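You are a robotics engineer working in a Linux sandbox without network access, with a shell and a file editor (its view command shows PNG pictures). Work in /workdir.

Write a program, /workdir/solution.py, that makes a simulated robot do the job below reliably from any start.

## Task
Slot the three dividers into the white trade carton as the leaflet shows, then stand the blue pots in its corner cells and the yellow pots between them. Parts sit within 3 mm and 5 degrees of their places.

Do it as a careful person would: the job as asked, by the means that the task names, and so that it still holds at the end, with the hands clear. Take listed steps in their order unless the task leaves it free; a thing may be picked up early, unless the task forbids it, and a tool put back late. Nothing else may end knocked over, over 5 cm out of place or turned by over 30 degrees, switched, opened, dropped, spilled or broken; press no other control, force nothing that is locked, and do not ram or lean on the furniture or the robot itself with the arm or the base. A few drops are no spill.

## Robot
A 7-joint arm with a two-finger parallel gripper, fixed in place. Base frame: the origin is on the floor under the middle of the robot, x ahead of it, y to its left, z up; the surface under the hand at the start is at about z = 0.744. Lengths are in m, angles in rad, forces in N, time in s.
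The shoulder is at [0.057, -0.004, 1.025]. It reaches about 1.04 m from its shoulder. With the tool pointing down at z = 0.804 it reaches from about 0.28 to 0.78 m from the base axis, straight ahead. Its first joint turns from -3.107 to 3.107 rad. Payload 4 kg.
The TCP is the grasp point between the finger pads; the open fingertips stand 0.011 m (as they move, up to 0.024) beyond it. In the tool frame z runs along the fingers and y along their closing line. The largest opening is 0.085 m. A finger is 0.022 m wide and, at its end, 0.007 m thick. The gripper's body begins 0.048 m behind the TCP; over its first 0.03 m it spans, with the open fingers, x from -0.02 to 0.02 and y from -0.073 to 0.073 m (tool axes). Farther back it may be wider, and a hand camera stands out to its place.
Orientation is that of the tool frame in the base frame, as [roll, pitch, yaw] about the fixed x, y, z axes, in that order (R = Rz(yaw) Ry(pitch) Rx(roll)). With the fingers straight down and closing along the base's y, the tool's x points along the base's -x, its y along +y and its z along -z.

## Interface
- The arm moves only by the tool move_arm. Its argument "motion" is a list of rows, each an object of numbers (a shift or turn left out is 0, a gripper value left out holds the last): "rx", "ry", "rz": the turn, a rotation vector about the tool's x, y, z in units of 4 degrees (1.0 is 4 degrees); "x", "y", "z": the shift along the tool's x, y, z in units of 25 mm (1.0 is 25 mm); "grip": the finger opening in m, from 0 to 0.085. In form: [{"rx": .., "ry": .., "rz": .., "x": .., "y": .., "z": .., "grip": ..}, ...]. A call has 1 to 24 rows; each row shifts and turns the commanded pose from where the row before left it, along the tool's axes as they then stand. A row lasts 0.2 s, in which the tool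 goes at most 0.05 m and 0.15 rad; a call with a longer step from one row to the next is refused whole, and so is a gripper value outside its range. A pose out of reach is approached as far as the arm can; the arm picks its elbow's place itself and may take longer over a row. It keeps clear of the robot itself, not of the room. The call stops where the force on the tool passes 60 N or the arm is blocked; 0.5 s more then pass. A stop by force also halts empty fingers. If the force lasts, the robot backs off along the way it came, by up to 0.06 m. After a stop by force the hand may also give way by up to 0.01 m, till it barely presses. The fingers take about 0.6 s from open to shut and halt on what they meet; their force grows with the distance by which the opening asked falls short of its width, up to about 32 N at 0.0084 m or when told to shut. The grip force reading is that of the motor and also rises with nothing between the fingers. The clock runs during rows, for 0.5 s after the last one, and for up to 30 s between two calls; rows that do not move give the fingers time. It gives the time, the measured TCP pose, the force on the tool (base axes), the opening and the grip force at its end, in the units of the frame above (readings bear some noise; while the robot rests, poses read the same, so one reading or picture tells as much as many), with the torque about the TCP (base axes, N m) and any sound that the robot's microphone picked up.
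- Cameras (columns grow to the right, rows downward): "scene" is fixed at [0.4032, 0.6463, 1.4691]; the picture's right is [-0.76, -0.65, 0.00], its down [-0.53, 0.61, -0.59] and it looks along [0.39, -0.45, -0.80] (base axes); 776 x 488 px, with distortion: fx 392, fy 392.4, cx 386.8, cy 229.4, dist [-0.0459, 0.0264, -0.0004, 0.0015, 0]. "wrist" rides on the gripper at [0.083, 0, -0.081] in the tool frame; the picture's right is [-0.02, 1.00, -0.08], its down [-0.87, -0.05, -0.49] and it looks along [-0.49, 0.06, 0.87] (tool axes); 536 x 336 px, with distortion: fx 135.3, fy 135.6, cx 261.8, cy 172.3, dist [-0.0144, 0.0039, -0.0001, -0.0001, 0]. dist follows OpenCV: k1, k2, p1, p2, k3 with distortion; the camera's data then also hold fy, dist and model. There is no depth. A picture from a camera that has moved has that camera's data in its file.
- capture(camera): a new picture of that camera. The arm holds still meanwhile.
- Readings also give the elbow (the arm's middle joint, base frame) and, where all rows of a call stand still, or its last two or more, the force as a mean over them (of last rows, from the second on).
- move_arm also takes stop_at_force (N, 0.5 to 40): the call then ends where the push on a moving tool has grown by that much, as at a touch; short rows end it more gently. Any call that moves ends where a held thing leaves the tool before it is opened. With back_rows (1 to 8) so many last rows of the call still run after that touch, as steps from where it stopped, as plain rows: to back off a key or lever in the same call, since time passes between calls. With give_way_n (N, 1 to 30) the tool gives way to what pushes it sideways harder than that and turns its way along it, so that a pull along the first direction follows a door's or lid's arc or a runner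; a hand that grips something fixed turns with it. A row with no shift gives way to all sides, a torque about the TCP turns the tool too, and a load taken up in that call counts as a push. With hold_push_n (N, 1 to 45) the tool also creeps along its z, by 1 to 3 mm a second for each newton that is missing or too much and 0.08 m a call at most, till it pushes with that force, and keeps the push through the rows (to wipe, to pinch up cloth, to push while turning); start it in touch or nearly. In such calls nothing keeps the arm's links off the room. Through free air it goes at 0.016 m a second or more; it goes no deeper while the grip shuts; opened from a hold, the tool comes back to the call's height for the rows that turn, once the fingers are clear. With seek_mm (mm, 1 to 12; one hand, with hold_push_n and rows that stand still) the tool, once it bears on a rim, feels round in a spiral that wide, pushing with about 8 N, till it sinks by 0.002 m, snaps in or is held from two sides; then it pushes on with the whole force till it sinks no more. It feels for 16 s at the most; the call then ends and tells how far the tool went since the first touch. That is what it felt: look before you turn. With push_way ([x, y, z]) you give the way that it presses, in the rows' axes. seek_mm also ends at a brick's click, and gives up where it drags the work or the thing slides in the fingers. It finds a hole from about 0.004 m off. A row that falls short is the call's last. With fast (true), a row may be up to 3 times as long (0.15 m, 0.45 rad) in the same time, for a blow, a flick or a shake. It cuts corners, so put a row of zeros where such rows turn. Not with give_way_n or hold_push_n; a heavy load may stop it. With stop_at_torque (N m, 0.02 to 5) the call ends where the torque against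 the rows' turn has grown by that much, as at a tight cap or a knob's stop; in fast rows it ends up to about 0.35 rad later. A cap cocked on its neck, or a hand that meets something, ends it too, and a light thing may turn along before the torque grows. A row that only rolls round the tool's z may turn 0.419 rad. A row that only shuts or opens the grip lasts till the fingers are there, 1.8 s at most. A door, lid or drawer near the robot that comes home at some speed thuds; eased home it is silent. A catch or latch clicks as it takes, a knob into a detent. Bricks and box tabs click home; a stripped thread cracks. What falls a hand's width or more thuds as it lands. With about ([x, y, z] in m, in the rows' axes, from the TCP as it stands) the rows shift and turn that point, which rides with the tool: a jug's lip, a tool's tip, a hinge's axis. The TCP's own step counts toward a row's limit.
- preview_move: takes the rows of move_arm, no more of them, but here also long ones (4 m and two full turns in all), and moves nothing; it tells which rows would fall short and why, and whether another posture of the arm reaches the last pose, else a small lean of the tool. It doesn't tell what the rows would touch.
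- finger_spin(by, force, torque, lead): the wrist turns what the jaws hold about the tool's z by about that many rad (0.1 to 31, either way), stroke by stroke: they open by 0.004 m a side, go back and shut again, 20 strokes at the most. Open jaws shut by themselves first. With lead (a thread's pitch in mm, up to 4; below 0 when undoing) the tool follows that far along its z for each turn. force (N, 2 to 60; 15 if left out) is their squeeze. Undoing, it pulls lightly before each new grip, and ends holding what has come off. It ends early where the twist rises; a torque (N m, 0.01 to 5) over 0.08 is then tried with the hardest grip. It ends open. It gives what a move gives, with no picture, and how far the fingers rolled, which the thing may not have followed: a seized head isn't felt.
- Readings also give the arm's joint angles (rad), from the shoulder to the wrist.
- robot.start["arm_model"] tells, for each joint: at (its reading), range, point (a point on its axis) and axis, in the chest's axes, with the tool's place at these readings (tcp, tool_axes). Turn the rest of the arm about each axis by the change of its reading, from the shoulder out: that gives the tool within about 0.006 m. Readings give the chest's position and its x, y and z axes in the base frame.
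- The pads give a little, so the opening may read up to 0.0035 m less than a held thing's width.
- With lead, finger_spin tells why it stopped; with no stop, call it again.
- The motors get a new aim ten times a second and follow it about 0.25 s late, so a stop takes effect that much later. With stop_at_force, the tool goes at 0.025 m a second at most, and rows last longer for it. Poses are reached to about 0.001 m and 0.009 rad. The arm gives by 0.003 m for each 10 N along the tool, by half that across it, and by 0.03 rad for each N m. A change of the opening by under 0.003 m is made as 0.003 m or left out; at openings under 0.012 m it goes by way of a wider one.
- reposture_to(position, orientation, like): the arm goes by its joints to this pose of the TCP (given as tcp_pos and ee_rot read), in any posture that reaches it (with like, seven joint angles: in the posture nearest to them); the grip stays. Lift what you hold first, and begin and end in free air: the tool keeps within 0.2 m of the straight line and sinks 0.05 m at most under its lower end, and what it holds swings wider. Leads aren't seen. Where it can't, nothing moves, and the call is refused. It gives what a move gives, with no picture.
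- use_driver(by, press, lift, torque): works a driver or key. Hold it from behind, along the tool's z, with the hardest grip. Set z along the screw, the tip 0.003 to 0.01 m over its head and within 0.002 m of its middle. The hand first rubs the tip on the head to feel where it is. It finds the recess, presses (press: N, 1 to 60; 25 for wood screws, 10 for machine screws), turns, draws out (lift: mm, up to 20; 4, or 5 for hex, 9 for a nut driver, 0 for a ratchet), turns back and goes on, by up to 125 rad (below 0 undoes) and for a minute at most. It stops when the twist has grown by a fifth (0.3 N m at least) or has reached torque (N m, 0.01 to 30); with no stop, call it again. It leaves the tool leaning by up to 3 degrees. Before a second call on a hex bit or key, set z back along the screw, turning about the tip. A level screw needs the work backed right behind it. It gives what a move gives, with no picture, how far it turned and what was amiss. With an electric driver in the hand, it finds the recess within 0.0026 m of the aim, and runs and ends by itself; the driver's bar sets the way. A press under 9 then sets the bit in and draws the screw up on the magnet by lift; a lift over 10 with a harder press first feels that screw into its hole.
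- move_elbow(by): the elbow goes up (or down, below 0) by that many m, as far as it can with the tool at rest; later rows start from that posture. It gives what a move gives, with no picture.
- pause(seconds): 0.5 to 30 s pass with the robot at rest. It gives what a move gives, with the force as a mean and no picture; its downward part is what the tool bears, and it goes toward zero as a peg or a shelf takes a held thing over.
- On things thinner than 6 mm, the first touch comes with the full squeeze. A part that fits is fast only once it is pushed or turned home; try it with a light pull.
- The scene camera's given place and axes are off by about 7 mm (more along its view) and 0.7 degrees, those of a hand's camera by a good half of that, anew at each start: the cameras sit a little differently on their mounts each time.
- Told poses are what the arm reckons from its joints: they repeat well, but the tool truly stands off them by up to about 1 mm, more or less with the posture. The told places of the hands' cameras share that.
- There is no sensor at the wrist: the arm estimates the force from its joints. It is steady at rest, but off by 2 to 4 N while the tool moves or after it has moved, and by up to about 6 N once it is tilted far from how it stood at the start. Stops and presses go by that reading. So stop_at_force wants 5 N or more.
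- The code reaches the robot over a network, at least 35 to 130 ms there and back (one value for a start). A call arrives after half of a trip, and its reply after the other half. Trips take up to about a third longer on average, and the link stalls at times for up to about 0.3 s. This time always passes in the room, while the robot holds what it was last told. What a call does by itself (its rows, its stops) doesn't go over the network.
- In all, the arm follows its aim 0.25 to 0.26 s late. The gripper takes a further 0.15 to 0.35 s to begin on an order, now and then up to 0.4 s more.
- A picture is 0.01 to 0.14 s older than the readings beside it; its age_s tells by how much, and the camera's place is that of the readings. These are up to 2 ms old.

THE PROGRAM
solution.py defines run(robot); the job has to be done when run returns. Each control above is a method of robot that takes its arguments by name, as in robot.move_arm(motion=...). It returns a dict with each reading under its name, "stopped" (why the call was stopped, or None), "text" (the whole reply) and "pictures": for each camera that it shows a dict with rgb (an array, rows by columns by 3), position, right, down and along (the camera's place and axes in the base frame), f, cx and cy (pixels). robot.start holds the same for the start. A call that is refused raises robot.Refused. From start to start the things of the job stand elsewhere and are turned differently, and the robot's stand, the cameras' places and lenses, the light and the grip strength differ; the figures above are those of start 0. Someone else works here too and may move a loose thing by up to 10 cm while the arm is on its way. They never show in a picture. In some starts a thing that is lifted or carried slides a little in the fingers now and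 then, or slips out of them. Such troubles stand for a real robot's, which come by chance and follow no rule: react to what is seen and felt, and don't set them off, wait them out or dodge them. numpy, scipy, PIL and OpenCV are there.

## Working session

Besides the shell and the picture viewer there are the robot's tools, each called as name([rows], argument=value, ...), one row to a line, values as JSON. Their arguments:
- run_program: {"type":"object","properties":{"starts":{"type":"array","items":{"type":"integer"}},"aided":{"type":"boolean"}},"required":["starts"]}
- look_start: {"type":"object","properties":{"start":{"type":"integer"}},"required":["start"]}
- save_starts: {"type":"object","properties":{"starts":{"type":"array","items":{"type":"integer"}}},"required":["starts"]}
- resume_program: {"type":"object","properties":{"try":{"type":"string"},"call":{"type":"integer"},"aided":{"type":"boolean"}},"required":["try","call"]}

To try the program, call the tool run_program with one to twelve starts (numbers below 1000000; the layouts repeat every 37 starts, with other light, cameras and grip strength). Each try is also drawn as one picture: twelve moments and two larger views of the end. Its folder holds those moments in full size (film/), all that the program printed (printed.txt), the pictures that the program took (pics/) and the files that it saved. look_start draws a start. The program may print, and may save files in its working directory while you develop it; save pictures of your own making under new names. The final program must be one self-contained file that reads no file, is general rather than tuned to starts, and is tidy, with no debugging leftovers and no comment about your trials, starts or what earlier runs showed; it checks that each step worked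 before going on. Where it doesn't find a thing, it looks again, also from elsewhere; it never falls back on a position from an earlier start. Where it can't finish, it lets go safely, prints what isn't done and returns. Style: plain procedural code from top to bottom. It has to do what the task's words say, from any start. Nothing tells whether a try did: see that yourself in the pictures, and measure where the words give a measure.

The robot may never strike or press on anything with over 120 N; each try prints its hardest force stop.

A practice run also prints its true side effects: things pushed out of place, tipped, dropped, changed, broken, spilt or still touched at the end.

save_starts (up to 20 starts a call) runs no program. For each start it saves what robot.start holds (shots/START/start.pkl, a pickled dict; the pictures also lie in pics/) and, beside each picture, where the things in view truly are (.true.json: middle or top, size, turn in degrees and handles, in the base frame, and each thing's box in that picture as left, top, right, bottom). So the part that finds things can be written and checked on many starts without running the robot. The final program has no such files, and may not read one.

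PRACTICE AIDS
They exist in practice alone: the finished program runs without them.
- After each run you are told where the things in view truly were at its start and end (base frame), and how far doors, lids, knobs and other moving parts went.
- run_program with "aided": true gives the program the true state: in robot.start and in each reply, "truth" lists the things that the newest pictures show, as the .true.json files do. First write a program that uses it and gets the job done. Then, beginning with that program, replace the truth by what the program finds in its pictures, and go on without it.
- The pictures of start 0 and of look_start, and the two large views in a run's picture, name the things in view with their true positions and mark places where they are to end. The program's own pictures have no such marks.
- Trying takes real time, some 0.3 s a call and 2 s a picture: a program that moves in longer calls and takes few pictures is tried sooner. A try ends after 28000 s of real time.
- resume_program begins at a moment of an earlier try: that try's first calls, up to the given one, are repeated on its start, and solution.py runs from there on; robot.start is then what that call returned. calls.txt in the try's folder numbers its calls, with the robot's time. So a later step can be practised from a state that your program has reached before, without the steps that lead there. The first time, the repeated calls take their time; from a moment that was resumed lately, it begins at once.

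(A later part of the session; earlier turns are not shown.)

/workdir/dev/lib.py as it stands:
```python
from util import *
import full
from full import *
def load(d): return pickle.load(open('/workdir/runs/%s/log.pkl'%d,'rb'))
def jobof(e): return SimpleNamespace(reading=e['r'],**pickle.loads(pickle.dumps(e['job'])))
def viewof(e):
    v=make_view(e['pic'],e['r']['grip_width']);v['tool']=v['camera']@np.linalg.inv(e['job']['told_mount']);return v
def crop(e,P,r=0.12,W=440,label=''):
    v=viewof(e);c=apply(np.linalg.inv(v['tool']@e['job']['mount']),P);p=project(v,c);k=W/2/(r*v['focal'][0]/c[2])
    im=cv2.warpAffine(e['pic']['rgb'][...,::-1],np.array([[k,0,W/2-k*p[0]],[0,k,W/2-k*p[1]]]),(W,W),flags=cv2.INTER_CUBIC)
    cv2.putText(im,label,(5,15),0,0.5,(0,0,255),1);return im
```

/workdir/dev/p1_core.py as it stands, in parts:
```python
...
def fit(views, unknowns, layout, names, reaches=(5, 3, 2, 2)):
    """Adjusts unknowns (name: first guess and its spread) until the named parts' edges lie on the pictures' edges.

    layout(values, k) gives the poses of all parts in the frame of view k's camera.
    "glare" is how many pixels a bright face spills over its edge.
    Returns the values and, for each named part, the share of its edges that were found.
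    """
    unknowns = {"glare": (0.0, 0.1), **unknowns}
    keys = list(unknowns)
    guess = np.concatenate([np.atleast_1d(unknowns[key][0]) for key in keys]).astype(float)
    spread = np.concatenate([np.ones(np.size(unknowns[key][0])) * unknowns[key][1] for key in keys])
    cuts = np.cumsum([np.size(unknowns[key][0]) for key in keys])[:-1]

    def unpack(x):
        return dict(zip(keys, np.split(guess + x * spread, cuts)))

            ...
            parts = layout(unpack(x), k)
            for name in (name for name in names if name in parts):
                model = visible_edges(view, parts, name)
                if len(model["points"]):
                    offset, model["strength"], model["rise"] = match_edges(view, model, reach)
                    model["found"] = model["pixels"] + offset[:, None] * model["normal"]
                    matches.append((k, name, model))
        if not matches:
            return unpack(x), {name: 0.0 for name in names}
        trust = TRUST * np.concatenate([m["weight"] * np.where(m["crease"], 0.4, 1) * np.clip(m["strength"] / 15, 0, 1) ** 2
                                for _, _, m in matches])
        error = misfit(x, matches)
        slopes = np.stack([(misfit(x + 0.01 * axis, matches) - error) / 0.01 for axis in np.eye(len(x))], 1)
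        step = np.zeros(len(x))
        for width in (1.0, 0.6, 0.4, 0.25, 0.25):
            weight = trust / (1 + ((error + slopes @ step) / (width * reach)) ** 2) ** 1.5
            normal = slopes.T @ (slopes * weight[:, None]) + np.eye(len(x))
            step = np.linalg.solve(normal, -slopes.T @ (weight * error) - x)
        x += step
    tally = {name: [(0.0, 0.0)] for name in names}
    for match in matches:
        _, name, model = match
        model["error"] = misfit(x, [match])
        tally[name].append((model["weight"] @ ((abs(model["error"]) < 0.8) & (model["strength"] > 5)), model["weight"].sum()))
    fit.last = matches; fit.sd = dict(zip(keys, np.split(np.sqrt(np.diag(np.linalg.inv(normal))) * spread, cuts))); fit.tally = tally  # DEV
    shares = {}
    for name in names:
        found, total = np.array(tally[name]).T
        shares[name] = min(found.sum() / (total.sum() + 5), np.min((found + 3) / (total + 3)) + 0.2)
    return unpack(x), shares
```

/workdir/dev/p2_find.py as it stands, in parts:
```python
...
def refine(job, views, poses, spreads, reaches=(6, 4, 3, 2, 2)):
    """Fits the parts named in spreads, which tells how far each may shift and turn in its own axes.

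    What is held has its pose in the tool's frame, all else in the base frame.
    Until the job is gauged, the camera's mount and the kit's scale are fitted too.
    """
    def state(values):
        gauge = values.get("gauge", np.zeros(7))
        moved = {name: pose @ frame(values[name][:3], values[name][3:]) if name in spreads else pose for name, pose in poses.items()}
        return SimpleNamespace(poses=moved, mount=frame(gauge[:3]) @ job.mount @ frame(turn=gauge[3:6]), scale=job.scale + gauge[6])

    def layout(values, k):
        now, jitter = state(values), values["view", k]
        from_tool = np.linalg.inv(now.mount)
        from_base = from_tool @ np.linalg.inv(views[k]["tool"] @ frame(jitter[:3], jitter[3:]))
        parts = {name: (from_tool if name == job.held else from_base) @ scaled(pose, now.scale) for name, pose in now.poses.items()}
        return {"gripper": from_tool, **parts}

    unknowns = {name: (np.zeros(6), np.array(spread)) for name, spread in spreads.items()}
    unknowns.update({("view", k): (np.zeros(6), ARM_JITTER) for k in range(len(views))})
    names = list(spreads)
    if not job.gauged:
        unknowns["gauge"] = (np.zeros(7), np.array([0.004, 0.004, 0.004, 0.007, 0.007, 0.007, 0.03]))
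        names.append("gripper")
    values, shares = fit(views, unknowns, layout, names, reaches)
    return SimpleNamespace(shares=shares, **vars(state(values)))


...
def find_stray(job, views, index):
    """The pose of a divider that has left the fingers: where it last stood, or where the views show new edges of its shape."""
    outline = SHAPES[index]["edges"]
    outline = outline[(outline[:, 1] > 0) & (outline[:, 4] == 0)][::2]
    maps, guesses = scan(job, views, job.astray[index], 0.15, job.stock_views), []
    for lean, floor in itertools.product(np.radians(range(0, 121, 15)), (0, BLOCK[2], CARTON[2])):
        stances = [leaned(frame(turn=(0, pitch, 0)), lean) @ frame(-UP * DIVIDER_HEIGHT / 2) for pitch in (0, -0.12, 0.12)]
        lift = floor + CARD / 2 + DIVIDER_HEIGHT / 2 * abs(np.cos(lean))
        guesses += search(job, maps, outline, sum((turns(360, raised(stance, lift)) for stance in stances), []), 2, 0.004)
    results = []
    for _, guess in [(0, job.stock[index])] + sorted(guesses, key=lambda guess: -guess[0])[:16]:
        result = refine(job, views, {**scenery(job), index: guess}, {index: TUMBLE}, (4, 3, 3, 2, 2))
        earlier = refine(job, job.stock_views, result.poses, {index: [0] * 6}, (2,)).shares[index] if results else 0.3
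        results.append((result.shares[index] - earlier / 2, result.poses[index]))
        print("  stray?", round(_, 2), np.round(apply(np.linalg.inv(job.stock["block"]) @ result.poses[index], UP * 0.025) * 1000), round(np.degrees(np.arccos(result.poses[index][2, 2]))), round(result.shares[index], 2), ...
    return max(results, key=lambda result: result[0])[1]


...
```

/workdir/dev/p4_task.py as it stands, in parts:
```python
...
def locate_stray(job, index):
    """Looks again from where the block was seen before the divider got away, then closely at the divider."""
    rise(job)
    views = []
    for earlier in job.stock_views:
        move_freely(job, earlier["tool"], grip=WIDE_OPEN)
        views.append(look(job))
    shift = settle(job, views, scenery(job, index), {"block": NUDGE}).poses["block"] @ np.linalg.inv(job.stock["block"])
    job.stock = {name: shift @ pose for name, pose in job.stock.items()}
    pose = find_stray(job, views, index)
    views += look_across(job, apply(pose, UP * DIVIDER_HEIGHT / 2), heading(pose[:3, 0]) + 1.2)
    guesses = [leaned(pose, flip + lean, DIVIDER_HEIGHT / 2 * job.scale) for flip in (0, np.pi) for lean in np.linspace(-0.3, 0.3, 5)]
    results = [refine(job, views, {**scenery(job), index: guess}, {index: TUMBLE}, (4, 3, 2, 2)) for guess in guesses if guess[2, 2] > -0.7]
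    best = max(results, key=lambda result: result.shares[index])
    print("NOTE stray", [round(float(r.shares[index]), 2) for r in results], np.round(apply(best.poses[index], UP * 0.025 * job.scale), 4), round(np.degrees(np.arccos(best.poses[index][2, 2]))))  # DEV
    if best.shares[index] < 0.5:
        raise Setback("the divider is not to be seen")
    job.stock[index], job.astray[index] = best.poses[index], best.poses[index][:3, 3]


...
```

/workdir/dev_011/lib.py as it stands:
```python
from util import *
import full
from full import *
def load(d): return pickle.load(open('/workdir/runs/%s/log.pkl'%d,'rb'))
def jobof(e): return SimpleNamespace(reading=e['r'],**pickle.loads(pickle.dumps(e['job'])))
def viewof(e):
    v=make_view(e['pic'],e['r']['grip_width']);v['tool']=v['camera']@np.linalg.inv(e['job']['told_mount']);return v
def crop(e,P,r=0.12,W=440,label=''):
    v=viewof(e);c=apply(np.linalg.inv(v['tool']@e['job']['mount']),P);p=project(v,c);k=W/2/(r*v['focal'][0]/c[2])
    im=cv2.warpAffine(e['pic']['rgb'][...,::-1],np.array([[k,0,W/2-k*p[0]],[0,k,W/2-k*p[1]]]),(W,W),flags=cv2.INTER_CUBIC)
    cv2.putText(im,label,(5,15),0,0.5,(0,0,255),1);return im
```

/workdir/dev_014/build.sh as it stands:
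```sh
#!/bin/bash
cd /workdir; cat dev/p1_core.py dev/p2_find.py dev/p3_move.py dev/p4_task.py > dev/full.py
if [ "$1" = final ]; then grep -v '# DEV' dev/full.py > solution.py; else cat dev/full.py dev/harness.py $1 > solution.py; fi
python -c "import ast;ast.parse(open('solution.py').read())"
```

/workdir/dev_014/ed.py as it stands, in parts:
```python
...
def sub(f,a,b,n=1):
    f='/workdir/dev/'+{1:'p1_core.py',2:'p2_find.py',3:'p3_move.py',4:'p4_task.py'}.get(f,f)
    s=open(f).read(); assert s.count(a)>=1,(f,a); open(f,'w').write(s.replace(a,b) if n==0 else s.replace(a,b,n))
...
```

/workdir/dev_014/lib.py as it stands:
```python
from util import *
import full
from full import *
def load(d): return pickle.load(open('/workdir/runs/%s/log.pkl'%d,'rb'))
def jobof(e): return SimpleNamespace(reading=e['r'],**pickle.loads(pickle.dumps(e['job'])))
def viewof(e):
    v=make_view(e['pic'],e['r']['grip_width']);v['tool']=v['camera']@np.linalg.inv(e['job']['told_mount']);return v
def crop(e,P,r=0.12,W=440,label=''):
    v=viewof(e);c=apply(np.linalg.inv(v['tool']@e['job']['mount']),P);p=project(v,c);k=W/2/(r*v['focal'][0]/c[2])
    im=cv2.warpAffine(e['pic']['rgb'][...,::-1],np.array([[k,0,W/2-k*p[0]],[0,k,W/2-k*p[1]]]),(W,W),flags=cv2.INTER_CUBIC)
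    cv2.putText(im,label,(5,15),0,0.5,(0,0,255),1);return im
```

```bash
cd /workdir/dev; cat ed.py; cat harness.py; python - <<'E'
from ed import *
sub(1,'''    Returns the values and, for each named part, the share of its edges that were found.''','''    Returns the values and, for each named part, the share of its edges that were found and how many edge points showed.''')
sub(1,'''            return unpack(x), {name: 0.0 for name in names}''','''            return unpack(x), dict.fromkeys(names, 0.0), dict.fromkeys(names, 0.0)''')
sub(1,'''    shares = {}
    for name in names:
        found, total = np.array(tally[name]).T
''','''    shares, counts = {}, {}
    for name in names:
        found, total = np.array(tally[name]).T
        counts[name] = total.sum()
''')
sub(1,"    return unpack(x), shares\n","    return unpack(x), shares, counts\n")
sub(1,'''** 2
                                for _, _, m in matches])''','''** 2
                                        for _, _, m in matches])''')
sub(2,'''    values, shares = fit(views, unknowns, layout, names, reaches)
    return SimpleNamespace(shares=shares, **vars(state(values)))
''','''    values, shares, counts = fit(views, unknowns, layout, names, reaches)
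    return SimpleNamespace(shares=shares, counts=counts, **vars(state(values)))


def merit(result, name):
    """The share of a part's edges that a fit found, counted for less where little of the part shows."""
    return result.shares[name] * result.counts[name] / (result.counts[name] + 200)
''')
sub(2,"results.append((result.shares[index] - earlier / 2, result.poses[index]))","results.append((merit(result, index) - 0.45 * earlier, result.poses[index]))")
sub(4,"best = max(results, key=lambda result: result.shares[index])","best = max(results, key=lambda result: merit(result, index))")
E
grep -n "fit(" p*.py; ./build.sh dev/x3.py
```

```text
import re
def sub(f,a,b,n=1):
    f='/workdir/dev/'+{1:'p1_core.py',2:'p2_find.py',3:'p3_move.py',4:'p4_task.py'}.get(f,f)
    s=open(f).read(); assert s.count(a)>=1,(f,a); open(f,'w').write(s.replace(a,b) if n==0 else s.replace(a,b,n))
def func(f,name,text):
    f='/workdir/dev/'+{1:'p1_core.py',2:'p2_find.py',3:'p3_move.py',4:'p4_task.py'}.get(f,f)
    s=open(f).read(); m=re.search(r'^def %s\(.*?(?=\n\n\n|\n*\Z)'%name,s,re.S|re.M); assert m,name
    open(f,'w').write(s[:m.start()]+text.strip('\n')+s[m.end():] if text else s[:m.start()]+s[m.end():].lstrip('\n'))


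# ---- DEV harness
import pickle, traceback, time
LOG = []; MOVES = []
_run = run
class Proxy:
    def __init__(s, r): s.r = r; s.start = r.start; s.Refused = r.Refused; s.n = 0
    def __getattr__(s, k):
        def call(**kw):
            x = getattr(s.r, k)(**kw); s.n += 1
            fr = [f.name for f in traceback.extract_stack()[:-1] if f.name in globals() and f.name not in ('run', 'persist', 'look', 'follow')]
            if k == 'capture':
                j = run.job
                LOG.append(dict(tag='/'.join(fr), n=s.n, pic=x['pictures'][kw['camera']], truth=x.get('truth'), r={a: b for a, b in j.reading.items() if a != 'pictures'},
                                job=pickle.loads(pickle.dumps({a: b for a, b in vars(j).items() if a not in ('robot', 'reading', 'close_views', 'stock_views')}))))
                print('[%d] pic %d %s t=%.0f' % (s.n, len(LOG) - 1, LOG[-1]['tag'], j.reading['t']))
            elif x.get('stopped') or 'out of reach' in x['text'] or 'thud' in x['text']:
                print('[%d] STOP' % s.n, '/'.join(fr), (x.get('stopped') or [l for l in x['text'].split('\n') if 'out of reach' in l or 'thud' in l][0])[:110], x['wrist_force'], x['wrist_torque'], x['grip_width'], x['joint angles'])
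            if k != 'capture':
                MOVES.append(dict(n=s.n, tag='/'.join(fr), **{a: b for a, b in x.items() if a != 'pictures'}))
            return x
        return call
def run(robot):
    t = time.process_time()
    try: (globals().get('experiment') or _run)(Proxy(robot))
    except Exception: print('CRASH', traceback.format_exc())
    finally:
        Proxy(robot).capture(camera='wrist')
        pickle.dump(MOVES, open('moves.pkl', 'wb')); pickle.dump(LOG, open('log.pkl', 'wb'))
        print('END t', run.job.reading['t'], 'cpu', time.process_time() - t, 'pics', len(LOG))
        print(' ' * 2600)
p1_core.py:316:def fit(views, unknowns, layout, names, reaches=(5, 3, 2, 2)):
p1_core.py:332:    def misfit(x, matches):
p1_core.py:353:        error = misfit(x, matches)
p1_core.py:354:        slopes = np.stack([(misfit(x + 0.01 * axis, matches) - error) / 0.01 for axis in np.eye(len(x))], 1)
p1_core.py:364:        model["error"] = misfit(x, [match])
p2_find.py:29:    values, shares, counts = fit(views, unknowns, layout, names, reaches)
```

run_program(starts=[0,1,2,3,4,5,8,10], aided=true)

```text
start 0: the program ran to its end; ended at 1105 s after 446 calls; force stops 0; side effects: none; picture: runs/017_start0/film.png
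truly, at the start (base frame, m): white trade carton middle [0.594, 0.126, 0.771], turned -94.0 degrees; long divider middle [0.577, 0.325, 0.776], turned 65.0 degrees; short divider middle [0.543, 0.341, 0.776], turned 65.0 degrees; short divider middle [0.508, 0.357, 0.776], turned 65.0 degrees; blue tab pot middle [0.546, -0.007, 0.785], turned 120.0 degrees; blue tab pot middle [0.579, -0.104, 0.785], turned -82.0 degrees; blue tab pot middle [0.568, -0.168, 0.785], turned -121.0 degrees; blue tab pot middle [0.503, -0.084, 0.785], turned 125.0 degrees; yellow sleeve pot middle [0.618, -0.02, 0.785], turned -50.0 degrees; yellow sleeve pot middle [0.511, -0.166, 0.785], turned -16.0 degrees; grey pot tray middle [0.554, -0.095, 0.751], turned -104.0 degrees; trade pack leaflet middle [0.806, 0.025, 0.876], turned -86.0 degrees; green knob middle [0.431, -0.34, 0.763], turned 96.0 degrees; divider block middle [0.543, 0.341, 0.753], turned -115.0 degrees
truly, at the end (base frame, m): white trade carton middle [0.59, 0.109, 0.771], turned -98.0 degrees; long divider middle [0.591, 0.109, 0.772], turned 82.0 degrees; short divider middle [0.587, 0.084, 0.772], turned 172.0 degrees; short divider middle [0.594, 0.134, 0.772], turned 173.0 degrees; blue tab pot middle [0.546, -0.008, 0.785], turned 120.0 degrees; blue tab pot middle [0.579, -0.104, 0.785], turned -82.0 degrees; blue tab pot middle [0.568, -0.169, 0.785], turned -121.0 degrees; blue tab pot middle [0.503, -0.084, 0.785], turned 125.0 degrees; yellow sleeve pot middle [0.618, -0.02, 0.785], turned -50.0 degrees; yellow sleeve pot middle [0.51, -0.167, 0.785], turned -17.0 degrees; grey pot tray middle [0.554, -0.095, 0.751], turned -104.0 degrees; divider block middle [0.54, 0.343, 0.753], turned -116.0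 degrees; trade pack leaflet middle [0.806, 0.025, 0.876], turned -86.0 degrees

start 1: the program ran to its end; ended at 716 s after 330 calls; force stops 0; side effects: none; picture: runs/017_start1/film.png
truly, at the start (base frame, m): white trade carton middle [0.581, 0.021, 0.772], turned -164.0 degrees; long divider middle [0.703, 0.202, 0.777], turned 67.0 degrees; short divider middle [0.666, 0.218, 0.777], turned 67.0 degrees; short divider middle [0.629, 0.233, 0.777], turned 67.0 degrees; blue tab pot middle [0.456, -0.106, 0.786], turned 96.0 degrees; blue tab pot middle [0.489, -0.19, 0.786], turned -1.0 degrees; blue tab pot middle [0.487, -0.261, 0.786], turned -8.0 degrees; blue tab pot middle [0.435, -0.161, 0.786], turned -36.0 degrees; yellow sleeve pot middle [0.515, -0.121, 0.786], turned 52.0 degrees; yellow sleeve pot middle [0.403, -0.235, 0.786], turned -135.0 degrees; grey pot tray middle [0.467, -0.184, 0.75], turned -105.0 degrees; green knob middle [0.284, -0.392, 0.762], turned 80.0 degrees; grid bar middle [0.398, -0.495, 0.766], turned -101.0 degrees; grid bar middle [0.441, -0.504, 0.766], turned -101.0 degrees; grid bar middle [0.484, -0.512, 0.766], turned -101.0 degrees; grid bar middle [0.527, -0.521, 0.766], turned -101.0 degrees
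truly, at the end (base frame, m): white trade carton middle [0.581, 0.028, 0.772], turned -164.0 degrees; long divider middle [0.581, 0.028, 0.773], turned -164.0 degrees; short divider middle [0.555, 0.02, 0.773], turned -74.0 degrees; short divider middle [0.606, 0.035, 0.773], turned -71.0 degrees; blue tab pot middle [0.456, -0.106, 0.786], turned 96.0 degrees; blue tab pot middle [0.488, -0.19, 0.786], turned -1.0 degrees; blue tab pot middle [0.487, -0.261, 0.786], turned -8.0 degrees; blue tab pot middle [0.435, -0.161, 0.786], turned -36.0 degrees; yellow sleeve pot middle [0.514, -0.121, 0.786], turned 52.0 degrees; yellow sleeve pot middle [0.403, -0.234, 0.786], turned -142.0 degrees; trade pack leaflet middle [0.796, -0.119, 0.876], turned -100.0 degrees; grey pot tray middle [0.467, -0.184, 0.75], turned -105.0 degrees; divider block middle [0.672, 0.216, 0.753], turned -111.0 degrees; new heater bar middle [0.618, 0.411, 0.765], turned -69.0 degrees

start 2: the program ran to its end; ended at 942 s after 390 calls; force stops 0; side effects: none; picture: runs/017_start2/film.png
truly, at the start (base frame, m): white trade carton middle [0.66, 0.041, 0.778], turned -98.0 degrees; long divider middle [0.671, 0.224, 0.783], turned 51.0 degrees; short divider middle [0.641, 0.248, 0.783], turned -130.0 degrees; short divider middle [0.61, 0.272, 0.783], turned 51.0 degrees; blue tab pot middle [0.529, -0.082, 0.791], turned -142.0 degrees; blue tab pot middle [0.602, -0.176, 0.791], turned 62.0 degrees; blue tab pot middle [0.605, -0.273, 0.791], turned -109.0 degrees; blue tab pot middle [0.522, -0.184, 0.791], turned 119.0 degrees; yellow sleeve pot middle [0.594, -0.102, 0.791], turned -148.0 degrees; yellow sleeve pot middle [0.524, -0.255, 0.791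], turned -9.0 degrees; divider block middle [0.641, 0.248, 0.759], turned -129.0 degrees
truly, at the end (base frame, m): white trade carton middle [0.653, 0.046, 0.778], turned -98.0 degrees; long divider middle [0.653, 0.046, 0.779], turned 82.0 degrees; short divider middle [0.65, 0.02, 0.779], turned 173.0 degrees; short divider middle [0.657, 0.071, 0.779], turned -8.0 degrees; blue tab pot middle [0.529, -0.082, 0.791], turned -142.0 degrees; blue tab pot middle [0.602, -0.176, 0.791], turned 62.0 degrees; blue tab pot middle [0.605, -0.273, 0.791], turned -109.0 degrees; blue tab pot middle [0.521, -0.184, 0.791], turned 118.0 degrees; yellow sleeve pot middle [0.594, -0.102, 0.791], turned -148.0 degrees; yellow sleeve pot middle [0.527, -0.255, 0.791], turned -4.0 degrees; divider block middle [0.639, 0.251, 0.759], turned -127.0 degrees; grey pot tray middle [0.562, -0.18, 0.756], turned -93.0 degrees; trade pack leaflet middle [0.892, -0.191, 0.882], turned -105.0 degrees; new heater bar middle [0.738, 0.435, 0.771], turned -119.0 degrees
truly, parts that move: bag sealer arm turns from 0 (shut) to 108 (open) degrees: 108 at the start, 108 to 108 on the way, 108 at the end

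start 3: the program ran to its end; ended at 832 s after 227 calls; force stops 0; side effects: none; picture: runs/017_start3/film.png
truly, at the start (base frame, m): white trade carton middle [0.673, 0.125, 0.761], turned 17.0 degrees; long divider middle [0.723, 0.309, 0.766], turned 90.0 degrees; short divider middle [0.685, 0.309, 0.766], turned 90.0 degrees; short divider middle [0.647, 0.31, 0.766], turned 90.0 degrees; blue tab pot middle [0.49, -0.068, 0.775], turned -43.0 degrees; blue tab pot middle [0.559, -0.151, 0.775], turned -96.0 degrees; blue tab pot middle [0.564, -0.22, 0.775], turned -100.0 degrees; blue tab pot middle [0.493, -0.132, 0.775], turned -30.0 degrees; yellow sleeve pot middle [0.577, -0.074, 0.775], turned -98.0 degrees; yellow sleeve pot middle [0.483, -0.234, 0.775], turned -51.0 degrees; divider block middle [0.685, 0.309, 0.743], turned -90.0 degrees; new heater bar middle [0.644, 0.461, 0.756], turned -95.0 degrees; spares board middle [0.647, 0.493, 0.743], turned -95.0 degrees; new cover middle [0.65, 0.525, 0.751], turned -95.0 degrees
truly, at the end (base frame, m): white trade carton middle [0.673, 0.125, 0.761], turned 17.0 degrees; long divider middle [0.844, 0.317, 0.735], turned 81.0 degrees; short divider middle [0.685, 0.309, 0.766], turned 90.0 degrees; short divider middle [0.647, 0.31, 0.766], turned 90.0 degrees; blue tab pot middle [0.49, -0.068, 0.775], turned -43.0 degrees; blue tab pot middle [0.559, -0.151, 0.775], turned -96.0 degrees; blue tab pot middle [0.564, -0.22, 0.775], turned -100.0 degrees; blue tab pot middle [0.493, -0.132, 0.775], turned -30.0 degrees; yellow sleeve pot middle [0.577, -0.074, 0.775], turned -98.0 degrees; yellow sleeve pot middle [0.483, -0.234, 0.775], turned -51.0 degrees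; bag sealer leaflet middle [0.972, 0.368, 0.867], turned -99.0 degrees; divider block middle [0.685, 0.309, 0.743], turned -90.0 degrees; new heater bar middle [0.644, 0.461, 0.756], turned -95.0 degrees; spares board middle [0.647, 0.493, 0.743], turned -95.0 degrees; new cover middle [0.65, 0.525, 0.751], turned -95.0 degrees; bag sealer arm middle [0.849, 0.687, 0.963], turned to 108.0 degrees (shut 0.0, open 108.0)
truly, parts that move: bag sealer arm turns from 0 (shut) to 108 (open) degrees: 108 at the start, 108 to 108 on the way, 108 at the end

start 4: the program ran to its end; ended at 884 s after 368 calls; force stops 0; side effects: none; picture: runs/017_start4/film.png
truly, at the start (base frame, m): white trade carton middle [0.672, 0.115, 0.76], turned -111.0 degrees; long divider middle [0.669, 0.33, 0.765], turned 96.0 degrees; short divider middle [0.63, 0.326, 0.765], turned 96.0 degrees; short divider middle [0.591, 0.322, 0.765], turned 96.0 degrees; blue tab pot middle [0.613, -0.026, 0.773], turned -7.0 degrees; blue tab pot middle [0.642, -0.132, 0.773], turned 77.0 degrees; blue tab pot middle [0.615, -0.207, 0.774], turned -50.0 degrees; blue tab pot middle [0.583, -0.115, 0.773], turned 101.0 degrees; yellow sleeve pot middle [0.672, -0.072, 0.774], turned -9.0 degrees; yellow sleeve pot middle [0.544, -0.182, 0.774], turned -75.0 degrees; grey pot tray middle [0.611, -0.123, 0.738], turned -110.0 degrees; green knob middle [0.398, -0.364, 0.75], turned 81.0 degrees; trade pack leaflet middle [0.892, -0.06, 0.864], turned -100.0 degrees; grid bar middle [0.578, -0.418, 0.754], turned -80.0 degrees; grid bar middle [0.62, -0.411, 0.754], turned -80.0 degrees; grid bar middle [0.534, -0.426, 0.754], turned -80.0 degrees
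truly, at the end (base frame, m): white trade carton middle [0.673, 0.116, 0.76], turned -111.0 degrees; long divider middle [0.672, 0.115, 0.761], turned 69.0 degrees; short divider middle [0.646, 0.318, 0.771], turned 100.0 degrees; short divider middle [0.608, 0.321, 0.765], turned 100.0 degrees; blue tab pot middle [0.613, -0.026, 0.774], turned -7.0 degrees; blue tab pot middle [0.642, -0.132, 0.774], turned 77.0 degrees; blue tab pot middle [0.617, -0.206, 0.774], turned -50.0 degrees; blue tab pot middle [0.583, -0.116, 0.774], turned 101.0 degrees; yellow sleeve pot middle [0.672, -0.072, 0.774], turned -9.0 degrees; yellow sleeve pot middle [0.543, -0.181, 0.774], turned -74.0 degrees; divider block middle [0.644, 0.328, 0.741], turned -80.0 degrees; new heater bar middle [0.721, 0.488, 0.752], turned -89.0 degrees; spares board middle [0.72, 0.518, 0.74], turned -89.0 degrees; new cover middle [0.72, 0.547, 0.748], turned -89.0 degrees; bag sealer leaflet middle [0.961, 0.396, 0.864], turned -103.0 degrees

start 5: the program ran to its end; ended at 885 s after 391 calls; force stops 0; side effects: none; picture: runs/017_start5/film.png
truly, at the start (base frame, m): white trade carton middle [0.629, 0.136, 0.767], turned -101.0 degrees; long divider middle [0.532, 0.27, 0.771], turned 97.0 degrees; short divider middle [0.492, 0.266, 0.771], turned 97.0 degrees; short divider middle [0.453, 0.261, 0.771], turned 97.0 degrees; blue tab pot middle [0.484, -0.056, 0.78], turned -93.0 degrees; blue tab pot middle [0.582, -0.112, 0.78], turned 64.0 degrees; blue tab pot middle [0.589, -0.187, 0.78], turned 74.0 degrees; blue tab pot middle [0.492, -0.138, 0.78], turned -105.0 degrees; yellow sleeve pot middle [0.552, -0.053, 0.78], turned 171.0 degrees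; yellow sleeve pot middle [0.535, -0.207, 0.78], turned -114.0 degrees; divider block middle [0.492, 0.266, 0.748], turned -83.0 degrees; grey pot tray middle [0.542, -0.127, 0.745], turned -78.0 degrees; trade pack leaflet middle [0.836, -0.024, 0.871], turned -84.0 degrees
truly, at the end (base frame, m): white trade carton middle [0.625, 0.145, 0.767], turned -101.0 degrees; long divider middle [0.625, 0.144, 0.768], turned 79.0 degrees; short divider middle [0.62, 0.118, 0.768], turned 169.0 degrees; short divider middle [0.63, 0.17, 0.768], turned 168.0 degrees; blue tab pot middle [0.483, -0.056, 0.78], turned -93.0 degrees; blue tab pot middle [0.582, -0.112, 0.78], turned 64.0 degrees; blue tab pot middle [0.589, -0.187, 0.78], turned 74.0 degrees; blue tab pot middle [0.491, -0.138, 0.78], turned -105.0 degrees; yellow sleeve pot middle [0.552, -0.053, 0.78], turned 171.0 degrees; yellow sleeve pot middle [0.536, -0.208, 0.78], turned -110.0 degrees; trade pack leaflet middle [0.836, -0.024, 0.871], turned -84.0 degrees; divider block middle [0.493, 0.266, 0.748], turned -84.0 degrees; grey pot tray middle [0.542, -0.127, 0.745], turned -78.0 degrees; bag sealer leaflet middle [0.861, 0.443, 0.871], turned -97.0 degrees; new heater bar middle [0.608, 0.496, 0.76], turned -74.0 degrees; spares board middle [0.599, 0.527, 0.747], turned -74.0 degrees

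start 8: the program ran to its end; ended at 1052 s after 416 calls; force stops 0; side effects: none; picture: runs/017_start8/film.png
truly, at the start (base frame, m): white trade carton middle [0.513, 0.284, 0.761], turned -94.0 degrees; long divider middle [0.472, 0.496, 0.766], turned 104.0 degrees; short divider middle [0.434, 0.487, 0.766], turned 104.0 degrees; short divider middle [0.397, 0.478, 0.766], turned 104.0 degrees; blue tab pot middle [0.482, 0.036, 0.775], turned 100.0 degrees; blue tab pot middle [0.568, 0.001, 0.775], turned -44.0 degrees; blue tab pot middle [0.608, -0.067, 0.775], turned 104.0 degrees; blue tab pot middle [0.491, -0.041, 0.775], turned -180.0 degrees; yellow sleeve pot middle [0.546, 0.062, 0.775], turned 72.0 degrees; yellow sleeve pot middle [0.506, -0.095, 0.775], turned -37.0 degrees; divider block middle [0.434, 0.487, 0.742], turned -76.0 degrees; new heater bar middle [0.379, 0.623, 0.753], turned -71.0 degrees
truly, at the end (base frame, m): white trade carton middle [0.509, 0.29, 0.761], turned -95.0 degrees; long divider middle [0.509, 0.291, 0.762], turned -95.0 degrees; short divider middle [0.507, 0.265, 0.762], turned -5.0 degrees; short divider middle [0.512, 0.316, 0.762], turned -5.0 degrees; blue tab pot middle [0.482, 0.036, 0.775], turned 100.0 degrees; blue tab pot middle [0.568, 0.001, 0.775], turned -44.0 degrees; blue tab pot middle [0.608, -0.067, 0.775], turned 104.0 degrees; blue tab pot middle [0.49, -0.041, 0.775], turned 179.0 degrees; yellow sleeve pot middle [0.546, 0.062, 0.775], turned 72.0 degrees; yellow sleeve pot middle [0.508, -0.095, 0.775], turned -33.0 degrees; trade pack leaflet middle [0.789, 0.162, 0.865], turned -80.0 degrees; divider block middle [0.435, 0.488, 0.742], turned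 -75.0 degrees; grey pot tray middle [0.537, -0.017, 0.74], turned -74.0 degrees; bag sealer leaflet middle [0.698, 0.63, 0.865], turned -76.0 degrees; new heater bar middle [0.379, 0.623, 0.753], turned -71.0 degrees; spares board middle [0.369, 0.651, 0.741], turned -71.0 degrees
truly, parts that move: bag sealer arm turns from 0 (shut) to 108 (open) degrees: 108 at the start, 108 to 108 on the way, 108 at the end

start 10: the program ran to its end; ended at 799 s after 236 calls; force stops 0; side effects: none; picture: runs/017_start10/film.png
truly, at the start (base frame, m): white trade carton middle [0.625, 0.379, 0.76], turned 154.0 degrees; long divider middle [0.564, 0.588, 0.765], turned 98.0 degrees; short divider middle [0.528, 0.583, 0.765], turned 98.0 degrees; short divider middle [0.491, 0.578, 0.765], turned 98.0 degrees; blue tab pot middle [0.539, 0.181, 0.774], turned -9.0 degrees; blue tab pot middle [0.654, 0.167, 0.774], turned 90.0 degrees; blue tab pot middle [0.689, 0.126, 0.774], turned 163.0 degrees; blue tab pot middle [0.6, 0.129, 0.774], turned 29.0 degrees; yellow sleeve pot middle [0.596, 0.237, 0.774], turned -83.0 degrees; yellow sleeve pot middle [0.647, 0.063, 0.774], turned 55.0 degrees; divider block middle [0.528, 0.583, 0.743], turned -82.0 degrees
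truly, at the end (base frame, m): white trade carton middle [0.625, 0.379, 0.76], turned 154.0 degrees; long divider middle [0.613, 0.565, 0.744], turned 106.0 degrees; short divider middle [0.525, 0.583, 0.765], turned 98.0 degrees; short divider middle [0.491, 0.578, 0.765], turned 98.0 degrees; blue tab pot middle [0.539, 0.181, 0.774], turned -9.0 degrees; blue tab pot middle [0.654, 0.167, 0.774], turned 90.0 degrees; blue tab pot middle [0.689, 0.126, 0.774], turned 163.0 degrees; blue tab pot middle [0.6, 0.129, 0.774], turned 29.0 degrees; yellow sleeve pot middle [0.596, 0.237, 0.774], turned -83.0 degrees; yellow sleeve pot middle [0.647, 0.063, 0.774], turned 55.0 degrees; divider block middle [0.528, 0.583, 0.743], turned -82.0 degrees; bag sealer leaflet middle [0.791, 0.759, 0.866], turned -82.0 degrees; new heater bar middle [0.532, 0.791, 0.753], turned -82.0 degrees; spares board middle [0.529, 0.82, 0.742], turned -82.0 degrees; trade pack leaflet middle [0.882, 0.316, 0.866], turned -80.0 degrees; grey pot tray middle [0.623, 0.155, 0.741], turned -49.0 degrees
```

```bash
cd /workdir; cat dev/ev2.py | head -30; python dev/ev2.py 017
```

```text
import re,sys,glob
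for d in sorted(glob.glob('runs/%s_*'%sys.argv[1])):
    o=[];n=0
    for l in open(d+'/printed.txt'):
        m=re.match(r'\[(\d+)\]',l)
        if m: n=m[1]
        l=l.strip()
        if l.startswith('NOTE true'): o.append('\n   [%s] '%n+re.sub(r'[ ]+',' ',l[10:].replace('.','').replace('in block ',''))+' s'+sh)
        elif l.startswith('NOTE stray'): sh=str(max(eval(l[11:l.index(']')+1])))
        elif l.startswith('NOTE fork'): o.append('fork'+str(list(eval(l[10:]).values())).replace(' ',''))
        elif l.startswith('NOTE edge'): o.append('edge%.0f'%float(l.split()[-1]))
        elif l.startswith(('NOTE regrip','NOTE overhang')): o.append('%s%.1f'%(l.split()[1],1000*float(l.split()[-1])))
        elif l.startswith('SETBACK'): o.append('!'+' '.join(l.split(') ',1)[-1].split()[-4:]))
        elif l.startswith(('CRASH','Not done','NOTE')) or 'Error' in l: o.append(l[:60])
        elif 'out of reach' in l: o.append('OOR')
    print(d[5:],' '.join(o))
017_start0 !not in the fingers 
   [71] 0 [32 72 12] tilt 65 err [ 1 -1 1] 62 s0.96 edge9 !fingers round the divider 
   [92] 0 [29 78 2] tilt 90 err [-0 -0 -0] 91 s0.98 edge20 !fingers round the divider 
   [113] 0 [ 27 104 2] tilt 90 err [ 1 -0 1] 88 s0.98 edge0 fork[0.0,-60,30,0,0.0,0.022] regrip9.3 overhang-0.5 !not in the fingers 
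   [217] 1 [60 82 2] tilt 90 err [-0 0 -0] 89 s0.97 edge16 !fingers round the divider 
   [238] 1 [ 59 108 2] tilt 90 err [ 0 -0 1] 93 s0.98 edge0 fork[0.0,-60,30,0,0.0,0.022] regrip10.0 overhang-0.2 !not in the fingers !not to be seen !not to be seen 
   [373] 2 [30 18 21] tilt 90 err [ 0 -2 8] 81 s0.7 edge0 fork[0.0,-60,30,0,0.0,0.022] regrip7.9 overhang0.3
017_start1 !not in the fingers 
   [72] 0 [ 8 51 22] tilt 90 err [0 0 0] 94 s0.89 edge0 fork[0.0,-60,30,0,0.0,0.022] regrip9.1 overhang-1.2 !not in the fingers 
   [177] 1 [30 27 22] tilt 90 err [-1 1 2] 90 s0.89 edge0 fork[0.0,-60,30,0,0.0,0.022] regrip8.6 overhang0.5 !not in the fingers 
   [281] 2 [ 11 -40 40] tilt 8 err [ 6 9 -4] 8 s0.59 fork[0.0,0,-2,0,0.0,0.022] regrip-2.9 overhang10.0
017_start10 !not in the fingers 
   [71] 0 [36 32 21] tilt 90 err [ 0 -0 -0] 89 s0.87 fork[7.6,-30,59,0,-0.064,0.016] !not in the fingers 
   [94] 0 [36 36 21] tilt 90 err [0 0 0] 89 s0.87 fork[7.9,-30,59,0,-0.064,0.016] !not in the fingers 
   [117] 0 [36 41 21] tilt 90 err [-0 0 -0] 90 s0.89 fork[8.2,-30,60,0,-0.064,0.016] !not in the fingers 
   [140] 0 [36 46 21] tilt 90 err [-0 0 -0] 91 s0.91 fork[9.1,-30,61,0,-0.064,0.016] !not in the fingers 
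   [163] 0 [34 59 18] tilt 68 err [ 0 0 -0] 66 s0.94 fork[8.9,-15,51,0,-0.064,0.016] !not in the fingers 
   [186] 0 [32 68 16] tilt 73 err [-0 0 -0] 71 s0.93 edge106 !fingers round the divider 
   [207] 0 [30 79 13] tilt 73 err [ 1 0 -0] 73 s0.93 edge6 !fingers round the divider 
   [228] 0 [29 80 13] tilt 74 err [ 1 -0 -1] 73 s0.93 edge4 !fingers round the divider Not done: the long divider: there is no room for the fingers
017_start2 !not in the fingers 
   [71] 0 [ 2 21 33] tilt 61 err [-0 -1 0] 60 s0.69 fork[0.2,30,-30,0,0.073,0.016] !not in the fingers 
   [94] 0 [ 3 30 22] tilt 90 err [-1 -0 -0] 92 s0.84 edge0 fork[0.0,-60,30,0,0.0,0.022] regrip16.4 overhang-1.5 !not in the fingers 
   [198] 1 [39 42 40] tilt 11 err [ 0 -1 -2] 14 s0.78 fork[0.0,0,11,0,0.0,0.022] regrip-1.5 overhang1.8 !not in the fingers 
   [276] 2 [ 6 -72 13] tilt 116 err [-0 0 0] 119 s0.94 edge9 !fingers round the divider 
   [297] 2 [ 6 -79 2] tilt 90 err [-0 -0 0] 88 s0.99 edge23 !fingers round the divider 
   [318] 2 [ 4 -105 2] tilt 90 err [-1 0 0] 93 s0.96 edge0 fork[0.0,-60,30,0,0.0,0.022] regrip7.1 overhang-1.0
017_start3 !not in the fingers 
   [71] 0 [ 7 64 14] tilt 120 err [1 0 0] 122 s0.95 edge9 !fingers round the divider 
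   [92] 0 [ 7 76 2] tilt 90 err [1 0 0] 91 s0.99 edge23 !fingers round the divider 
   [113] 0 [ 6 107 2] tilt 90 err [1 1 1] 92 s0.97 edge195 !fingers round the divider 
   [134] 0 [ 2 134 2] tilt 90 err [ 1 0 -0] 95 s0.9 edge244 !fingers round the divider 
   [155] 0 [ -3 155 2] tilt 90 err [ 1 0 -0] 94 s0.9 edge458 !fingers round the divider 
   [176] 0 [ -7 159 2] tilt 90 err [ 1 -0 -0] 95 s0.94 edge466 !fingers round the divider 
   [197] 0 [ -6 159 2] tilt 90 err [ 1 0 -0] 95 s0.93 edge467 !fingers round the divider 
   [218] 0 [ -7 159 2] tilt 90 err [ 1 0 -0] 95 s0.93 edge468 !fingers round the divider Not done: the long divider: there is no room for the fingers
017_start4 !not in the fingers 
   [71] 0 [14 20 33] tilt 61 err [-0 0 -0] 119 s0.72 edge0 !fingers round the divider 
   [92] 0 [14 20 33] tilt 62 err [0 0 0] 63 s0.78 fork[0.0,0,63,0,-0.068,0.022] !not in the fingers 
   [115] 0 [15 27 21] tilt 90 err [-0 -0 0] 91 s0.94 edge0 fork[0.0,-60,30,0,0.0,0.022] regrip7.4 overhang1.5 !not in the fingers 
   [218] 1 [12 0 40] tilt 8 err [-5 12 -9] 10 s0.75 fork[0.2,0,-6,0,-0.025,0.009] !not under the divider !not under the divider !not under the divider !not under the divider !not under the divider !not under the divider !not under the divider !not under the divider Not done: the first short divider: the block is not under th
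017_start5 !not in the fingers 
   [71] 0 [ 7 20 34] tilt 61 err [10 1 -5] 67 s0.67 fork[8.8,-15,52,0,-0.068,0.016] !not in the fingers 
   [94] 0 [ 8 28 22] tilt 90 err [0 0 1] 87 s0.79 edge4 fork[0.0,-60,30,0,0.0,0.022] regrip11.5 overhang-1.2 !not in the fingers 
   [197] 1 [ 6 -13 22] tilt 90 err [-1 -0 -1] 92 s0.74 edge17 !fingers round the divider 
   [218] 1 [ 6 16 22] tilt 90 err [ 0 0 -1] 86 s0.91 edge0 fork[0.0,-60,30,0,0.0,0.022] regrip6.6 overhang-3.0 !not in the fingers 
   [320] 2 [ 20 -44 21] tilt 90 err [-1 0 0] 94 s0.92 edge0 fork[0.0,-60,30,0,0.0,0.022] regrip12.6 overhang-3.5
017_start8 !not in the fingers 
   [71] 0 [28 44 40] tilt 10 err [-1 1 0] 10 s0.83 fork[0.0,0,8,0,0.0,0.022] regrip0.2 overhang0.3 !not in the fingers 
   [150] 1 [82 69 13] tilt 119 err [-2 1 -0] 119 s0.85 edge1 !fingers round the divider 
   [171] 1 [82 80 1] tilt 90 err [-1 1 -0] 90 s0.95 edge1 fork[0.0,-60,30,0,0.0,0.022] regrip8.5 overhang1.0 !not in the fingers 
   [274] 2 [58 8 20] tilt 90 err [-1 1 2] 88 s0.73 fork[6.0,-30,58,0,0.047,0.016] !not in the fingers 
   [297] 2 [57 3 20] tilt 90 err [-1 1 1] 89 s0.85 fork[5.4,30,-59,0,-0.047,0.016] !not in the fingers 
   [320] 2 [55 -2 20] tilt 90 err [-1 1 1] 90 s0.91 fork[7.2,-30,60,0,0.044,0.016] !not in the fingers 
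   [343] 2 [53 -9 20] tilt 90 err [-0 1 1] 90 s0.82 edge0 fork[0.0,-60,30,0,0.0,0.022] regrip8.2 overhang-0.7
```

```bash
cd /workdir; cat dev/tr.py; python dev/tr.py 017_start4 218 250 short 2>&1 | cut -c1-200; python - <<'E'
import sys;sys.path.insert(0,'dev')
from lib import *
for e in load('017_start4'):
    b=[t for t in e['truth'] if t['name']=='divider block']
    if b and 150<e['n']<230: print(e['n'],e['tag'][-40:],np.round(b[0]['centre'],4),b[0]['yaw'],np.round(e['job']['stock']['block'][:3,3],4))
E
```

```text
# trace: tr.py run n0 n1 name   -> truth of the named thing in tool frame per move
from lib import *
M=pickle.load(open('runs/%s/moves.pkl'%sys.argv[1],'rb'))
for m in M:
    if int(sys.argv[2])<=m['n']<=int(sys.argv[3]) and 'tcp_pos' in m:
        P=toolpose(m);T=[t for t in m.get('truth') or [] if sys.argv[4] in t['name']]
        t=min(T,key=lambda t:np.linalg.norm(t['centre']-apply(P,[0,0,.03]))) if T else None
        l,y=lean_and_yaw(P)
        print(m['n'],'/'.join(m['tag'].split('/')[-3:])[-32:],np.round(P[:3,3]*1000).astype(int),'lean%d yaw%d'%(np.degrees(np.linalg.norm(l)),np.degrees(y)),'w%.1f'%(m['grip_width']*1000),np.round(m['wrist_force']).astype(int),'STOP' if m['stopped'] else '','|',t and np.round(apply(np.linalg.inv(P),t['centre'])*1000).astype(int),t and (t['tilt'],t['yaw'],t['foot_top_z']))
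219 rise/move_freely/move [648 330 919] lean0 yaw-192 w85.2 [ 2 -1  0]  | [  8  13 148] (8, 99.0, [0.739, 0.803])
220 travel/move_freely/move [648 317 921] lean8 yaw-80 w22.8 [1 0 1]  | [ 20   4 149] (8, 99.0, [0.739, 0.803])
221 travel/move_freely/move [648 317 856] lean7 yaw-80 w22.8 [1 0 2]  | [10  4 84] (8, 99.0, [0.739, 0.803])
222 recover_divider/grasp/move [647 314 838] lean7 yaw-80 w22.8 [ 2 -1  1]  | [10  5 66] (8, 99.0, [0.739, 0.803])
223 recover_divider/grasp/move [649 311 809] lean7 yaw-80 w22.8 [1 0 0]  | [10  4 37] (8, 99.0, [0.739, 0.803])
224 ot_divider/recover_divider/grasp [647 310 806] lean8 yaw-80 w22.8 [ 1 -1  1]  | [11  6 34] (8, 99.0, [0.739, 0.803])
225 grasp/take_hold/set_grip [647 310 806] lean7 yaw-80 w2.7 [ 2 -1  1]  | [11  0 33] (8, 100.0, [0.74, 0.804])
226 lot_divider/recover_divider/move [647 310 866] lean7 yaw-80 w2.7 [ 0 -1  2]  | [12  0 33] (8, 100.0, [0.8, 0.864])
227 ecover_divider/take_posture/move [647 310 920] lean7 yaw-80 w2.7 [1 0 0]  | [12  0 33] (8, 99.0, [0.854, 0.917])
228 ecover_divider/take_posture/move [ 519  120 1050] lean0 yaw-80 w2.7 [-1  0  0]  | [11  1 33] (0, 100.0, [0.992, 1.043])
229 der/recover_divider/take_posture [ 520  120 1050] lean0 yaw0 w2.7 [0 1 1]  | [11  1 33] (0, 180.0, [0.991, 1.043])
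230 travel/move_freely/move [682 312 921] lean0 yaw-80 w2.7 [ 0 -1  1]  | [11  0 33] (1, 100.0, [0.862, 0.914])
231 travel/move_freely/move [683 308 891] lean0 yaw-80 w2.7 [ 1 -1  2]  | [11  0 33] (1, 100.0, [0.832, 0.884])
232 recover_divider/regrip/move [681 309 853] lean0 yaw-80 w2.7 [ 0 -1  0]  | [12  0 33] (0, 100.0, [0.795, 0.846])
233 recover_divider/regrip/move [683 310 809] lean0 yaw-80 w3.2 [-3  0 12]  | [12  0 33] (1, 99.0, [0.751, 0.802])
234 attempt/take_posture/move [682 308 912] lean0 yaw-80 w2.7 [ 1 -1  0]  | [11  0 33] (0, 100.0, [0.854, 0.904])
235 attempt/take_posture/move [ 519  120 1050] lean0 yaw-80 w2.7 [0 0 0]  | [11  0 33] (0, 99.0, [0.992, 1.043])
236 attempt/take_posture [ 520  120 1050] lean0 yaw0 w2.7 [-1  0 -1]  | [11  0 33] (0, 180.0, [0.991, 1.042])
237 travel/move_freely/move [710  76 921] lean0 yaw-20 w2.7 [1 0 1]  | [11  0 33] (0, 159.0, [0.862, 0.913])
238 travel/move_freely/move [709  76 904] lean0 yaw-20 w2.7 [2 1 0]  | [11  0 34] (0, 159.0, [0.846, 0.897])
240 slot_divider/hover/move [686  82 899] lean0 yaw-21 w2.7 [1 0 1]  | [12  0 32] (0, 159.0, [0.841, 0.892])
241 slot_divider/hover/move [686  83 862] lean0 yaw-20 w2.7 [0 0 0]  | [11  0 33] (0, 159.0, [0.804, 0.855])
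243 slot_divider/tip_in/move [678  86 874] lean9 yaw-20 w2.7 [2 0 2]  | [11  0 34] (10, 159.0, [0.806, 0.873])
244 attempt/slot_divider/tip_in [679  86 852] lean4 yaw-21 w2.7 [0 0 0]  | [11  0 33] (4, 158.0, [0.789, 0.847])
245 attempt/slot_divider/tip_in [683  83 847] lean0 yaw-21 w2.7 [ 0 -1  0]  | [11  1 33] (0, 158.0, [0.788, 0.839])
246 slot_divider/tip_in/move [684  83 846] lean0 yaw-21 w2.7 [-1 -1  3] STOP | [11  0 33] (0, 158.0, [0.788, 0.839])
247 rise/move_freely/move [684  83 920] lean0 yaw-21 w2.7 [ 1 -1  0]  | [11  0 33] (0, 158.0, [0.861, 0.913])
248 travel/move_freely/move [681 309 921] lean0 yaw-80 w2.7 [ 0 -1 -1]  | [11  0 34] (0, 100.0, [0.862, 0.913])
249 travel/move_freely/move [682 310 890] lean0 yaw-80 w2.7 [ 0 -1  2]  | [11  0 33] (0, 99.0, [0.831, 0.882])
250 slot_divider/regrip/move [682 308 856] lean0 yaw-80 w2.7 [ 0  1 -1]  | [11  0 33] (0, 99.0, [0.798, 0.849])
162 t_divider/recover_divider/regrip/look_in [0.65 0.33 0.74] -81.0 [0.65 0.33 0.73]
164 attempt/slot_divider/hover/look_in [0.65 0.33 0.74] -81.0 [0.65 0.33 0.73]
167 attempt/slot_divider/hover [0.65 0.33 0.74] -81.0 [0.65 0.33 0.73]
173 attempt/slot_divider [0.65 0.33 0.74] -81.0 [0.65 0.33 0.73]
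182 der/take_divider/find_stock/seek/look_at [0.65 0.33 0.74] -81.0 [0.65 0.33 0.73]
184 der/take_divider/find_stock/seek/look_at [0.65 0.33 0.74] -81.0 [0.65 0.33 0.73]
186 ider/take_divider/find_stock/look_across [0.65 0.33 0.74] -81.0 [0.65 0.33 0.73]
188 ider/take_divider/find_stock/look_across [0.65 0.33 0.74] -81.0 [0.65 0.33 0.73]
192 t/slot_divider/take_divider/take_divider [0.65 0.33 0.74] -81.0 [0.65 0.33 0.73]
208 ecover_divider/locate_stray/locate_stray [0.65 0.33 0.74] -81.0 [0.65 0.33 0.73]
210 ecover_divider/locate_stray/locate_stray [0.65 0.33 0.74] -81.0 [0.65 0.33 0.73]
212 ecover_divider/locate_stray/locate_stray [0.65 0.33 0.74] -81.0 [0.65 0.33 0.73]
214 ecover_divider/locate_stray/locate_stray [0.65 0.33 0.74] -81.0 [0.65 0.33 0.73]
216 er/locate_stray/locate_stray/look_across [0.65 0.33 0.74] -81.0 [0.65 0.33 0.73]
218 er/locate_stray/locate_stray/look_across [0.65 0.33 0.74] -81.0 [0.65 0.33 0.73]
```

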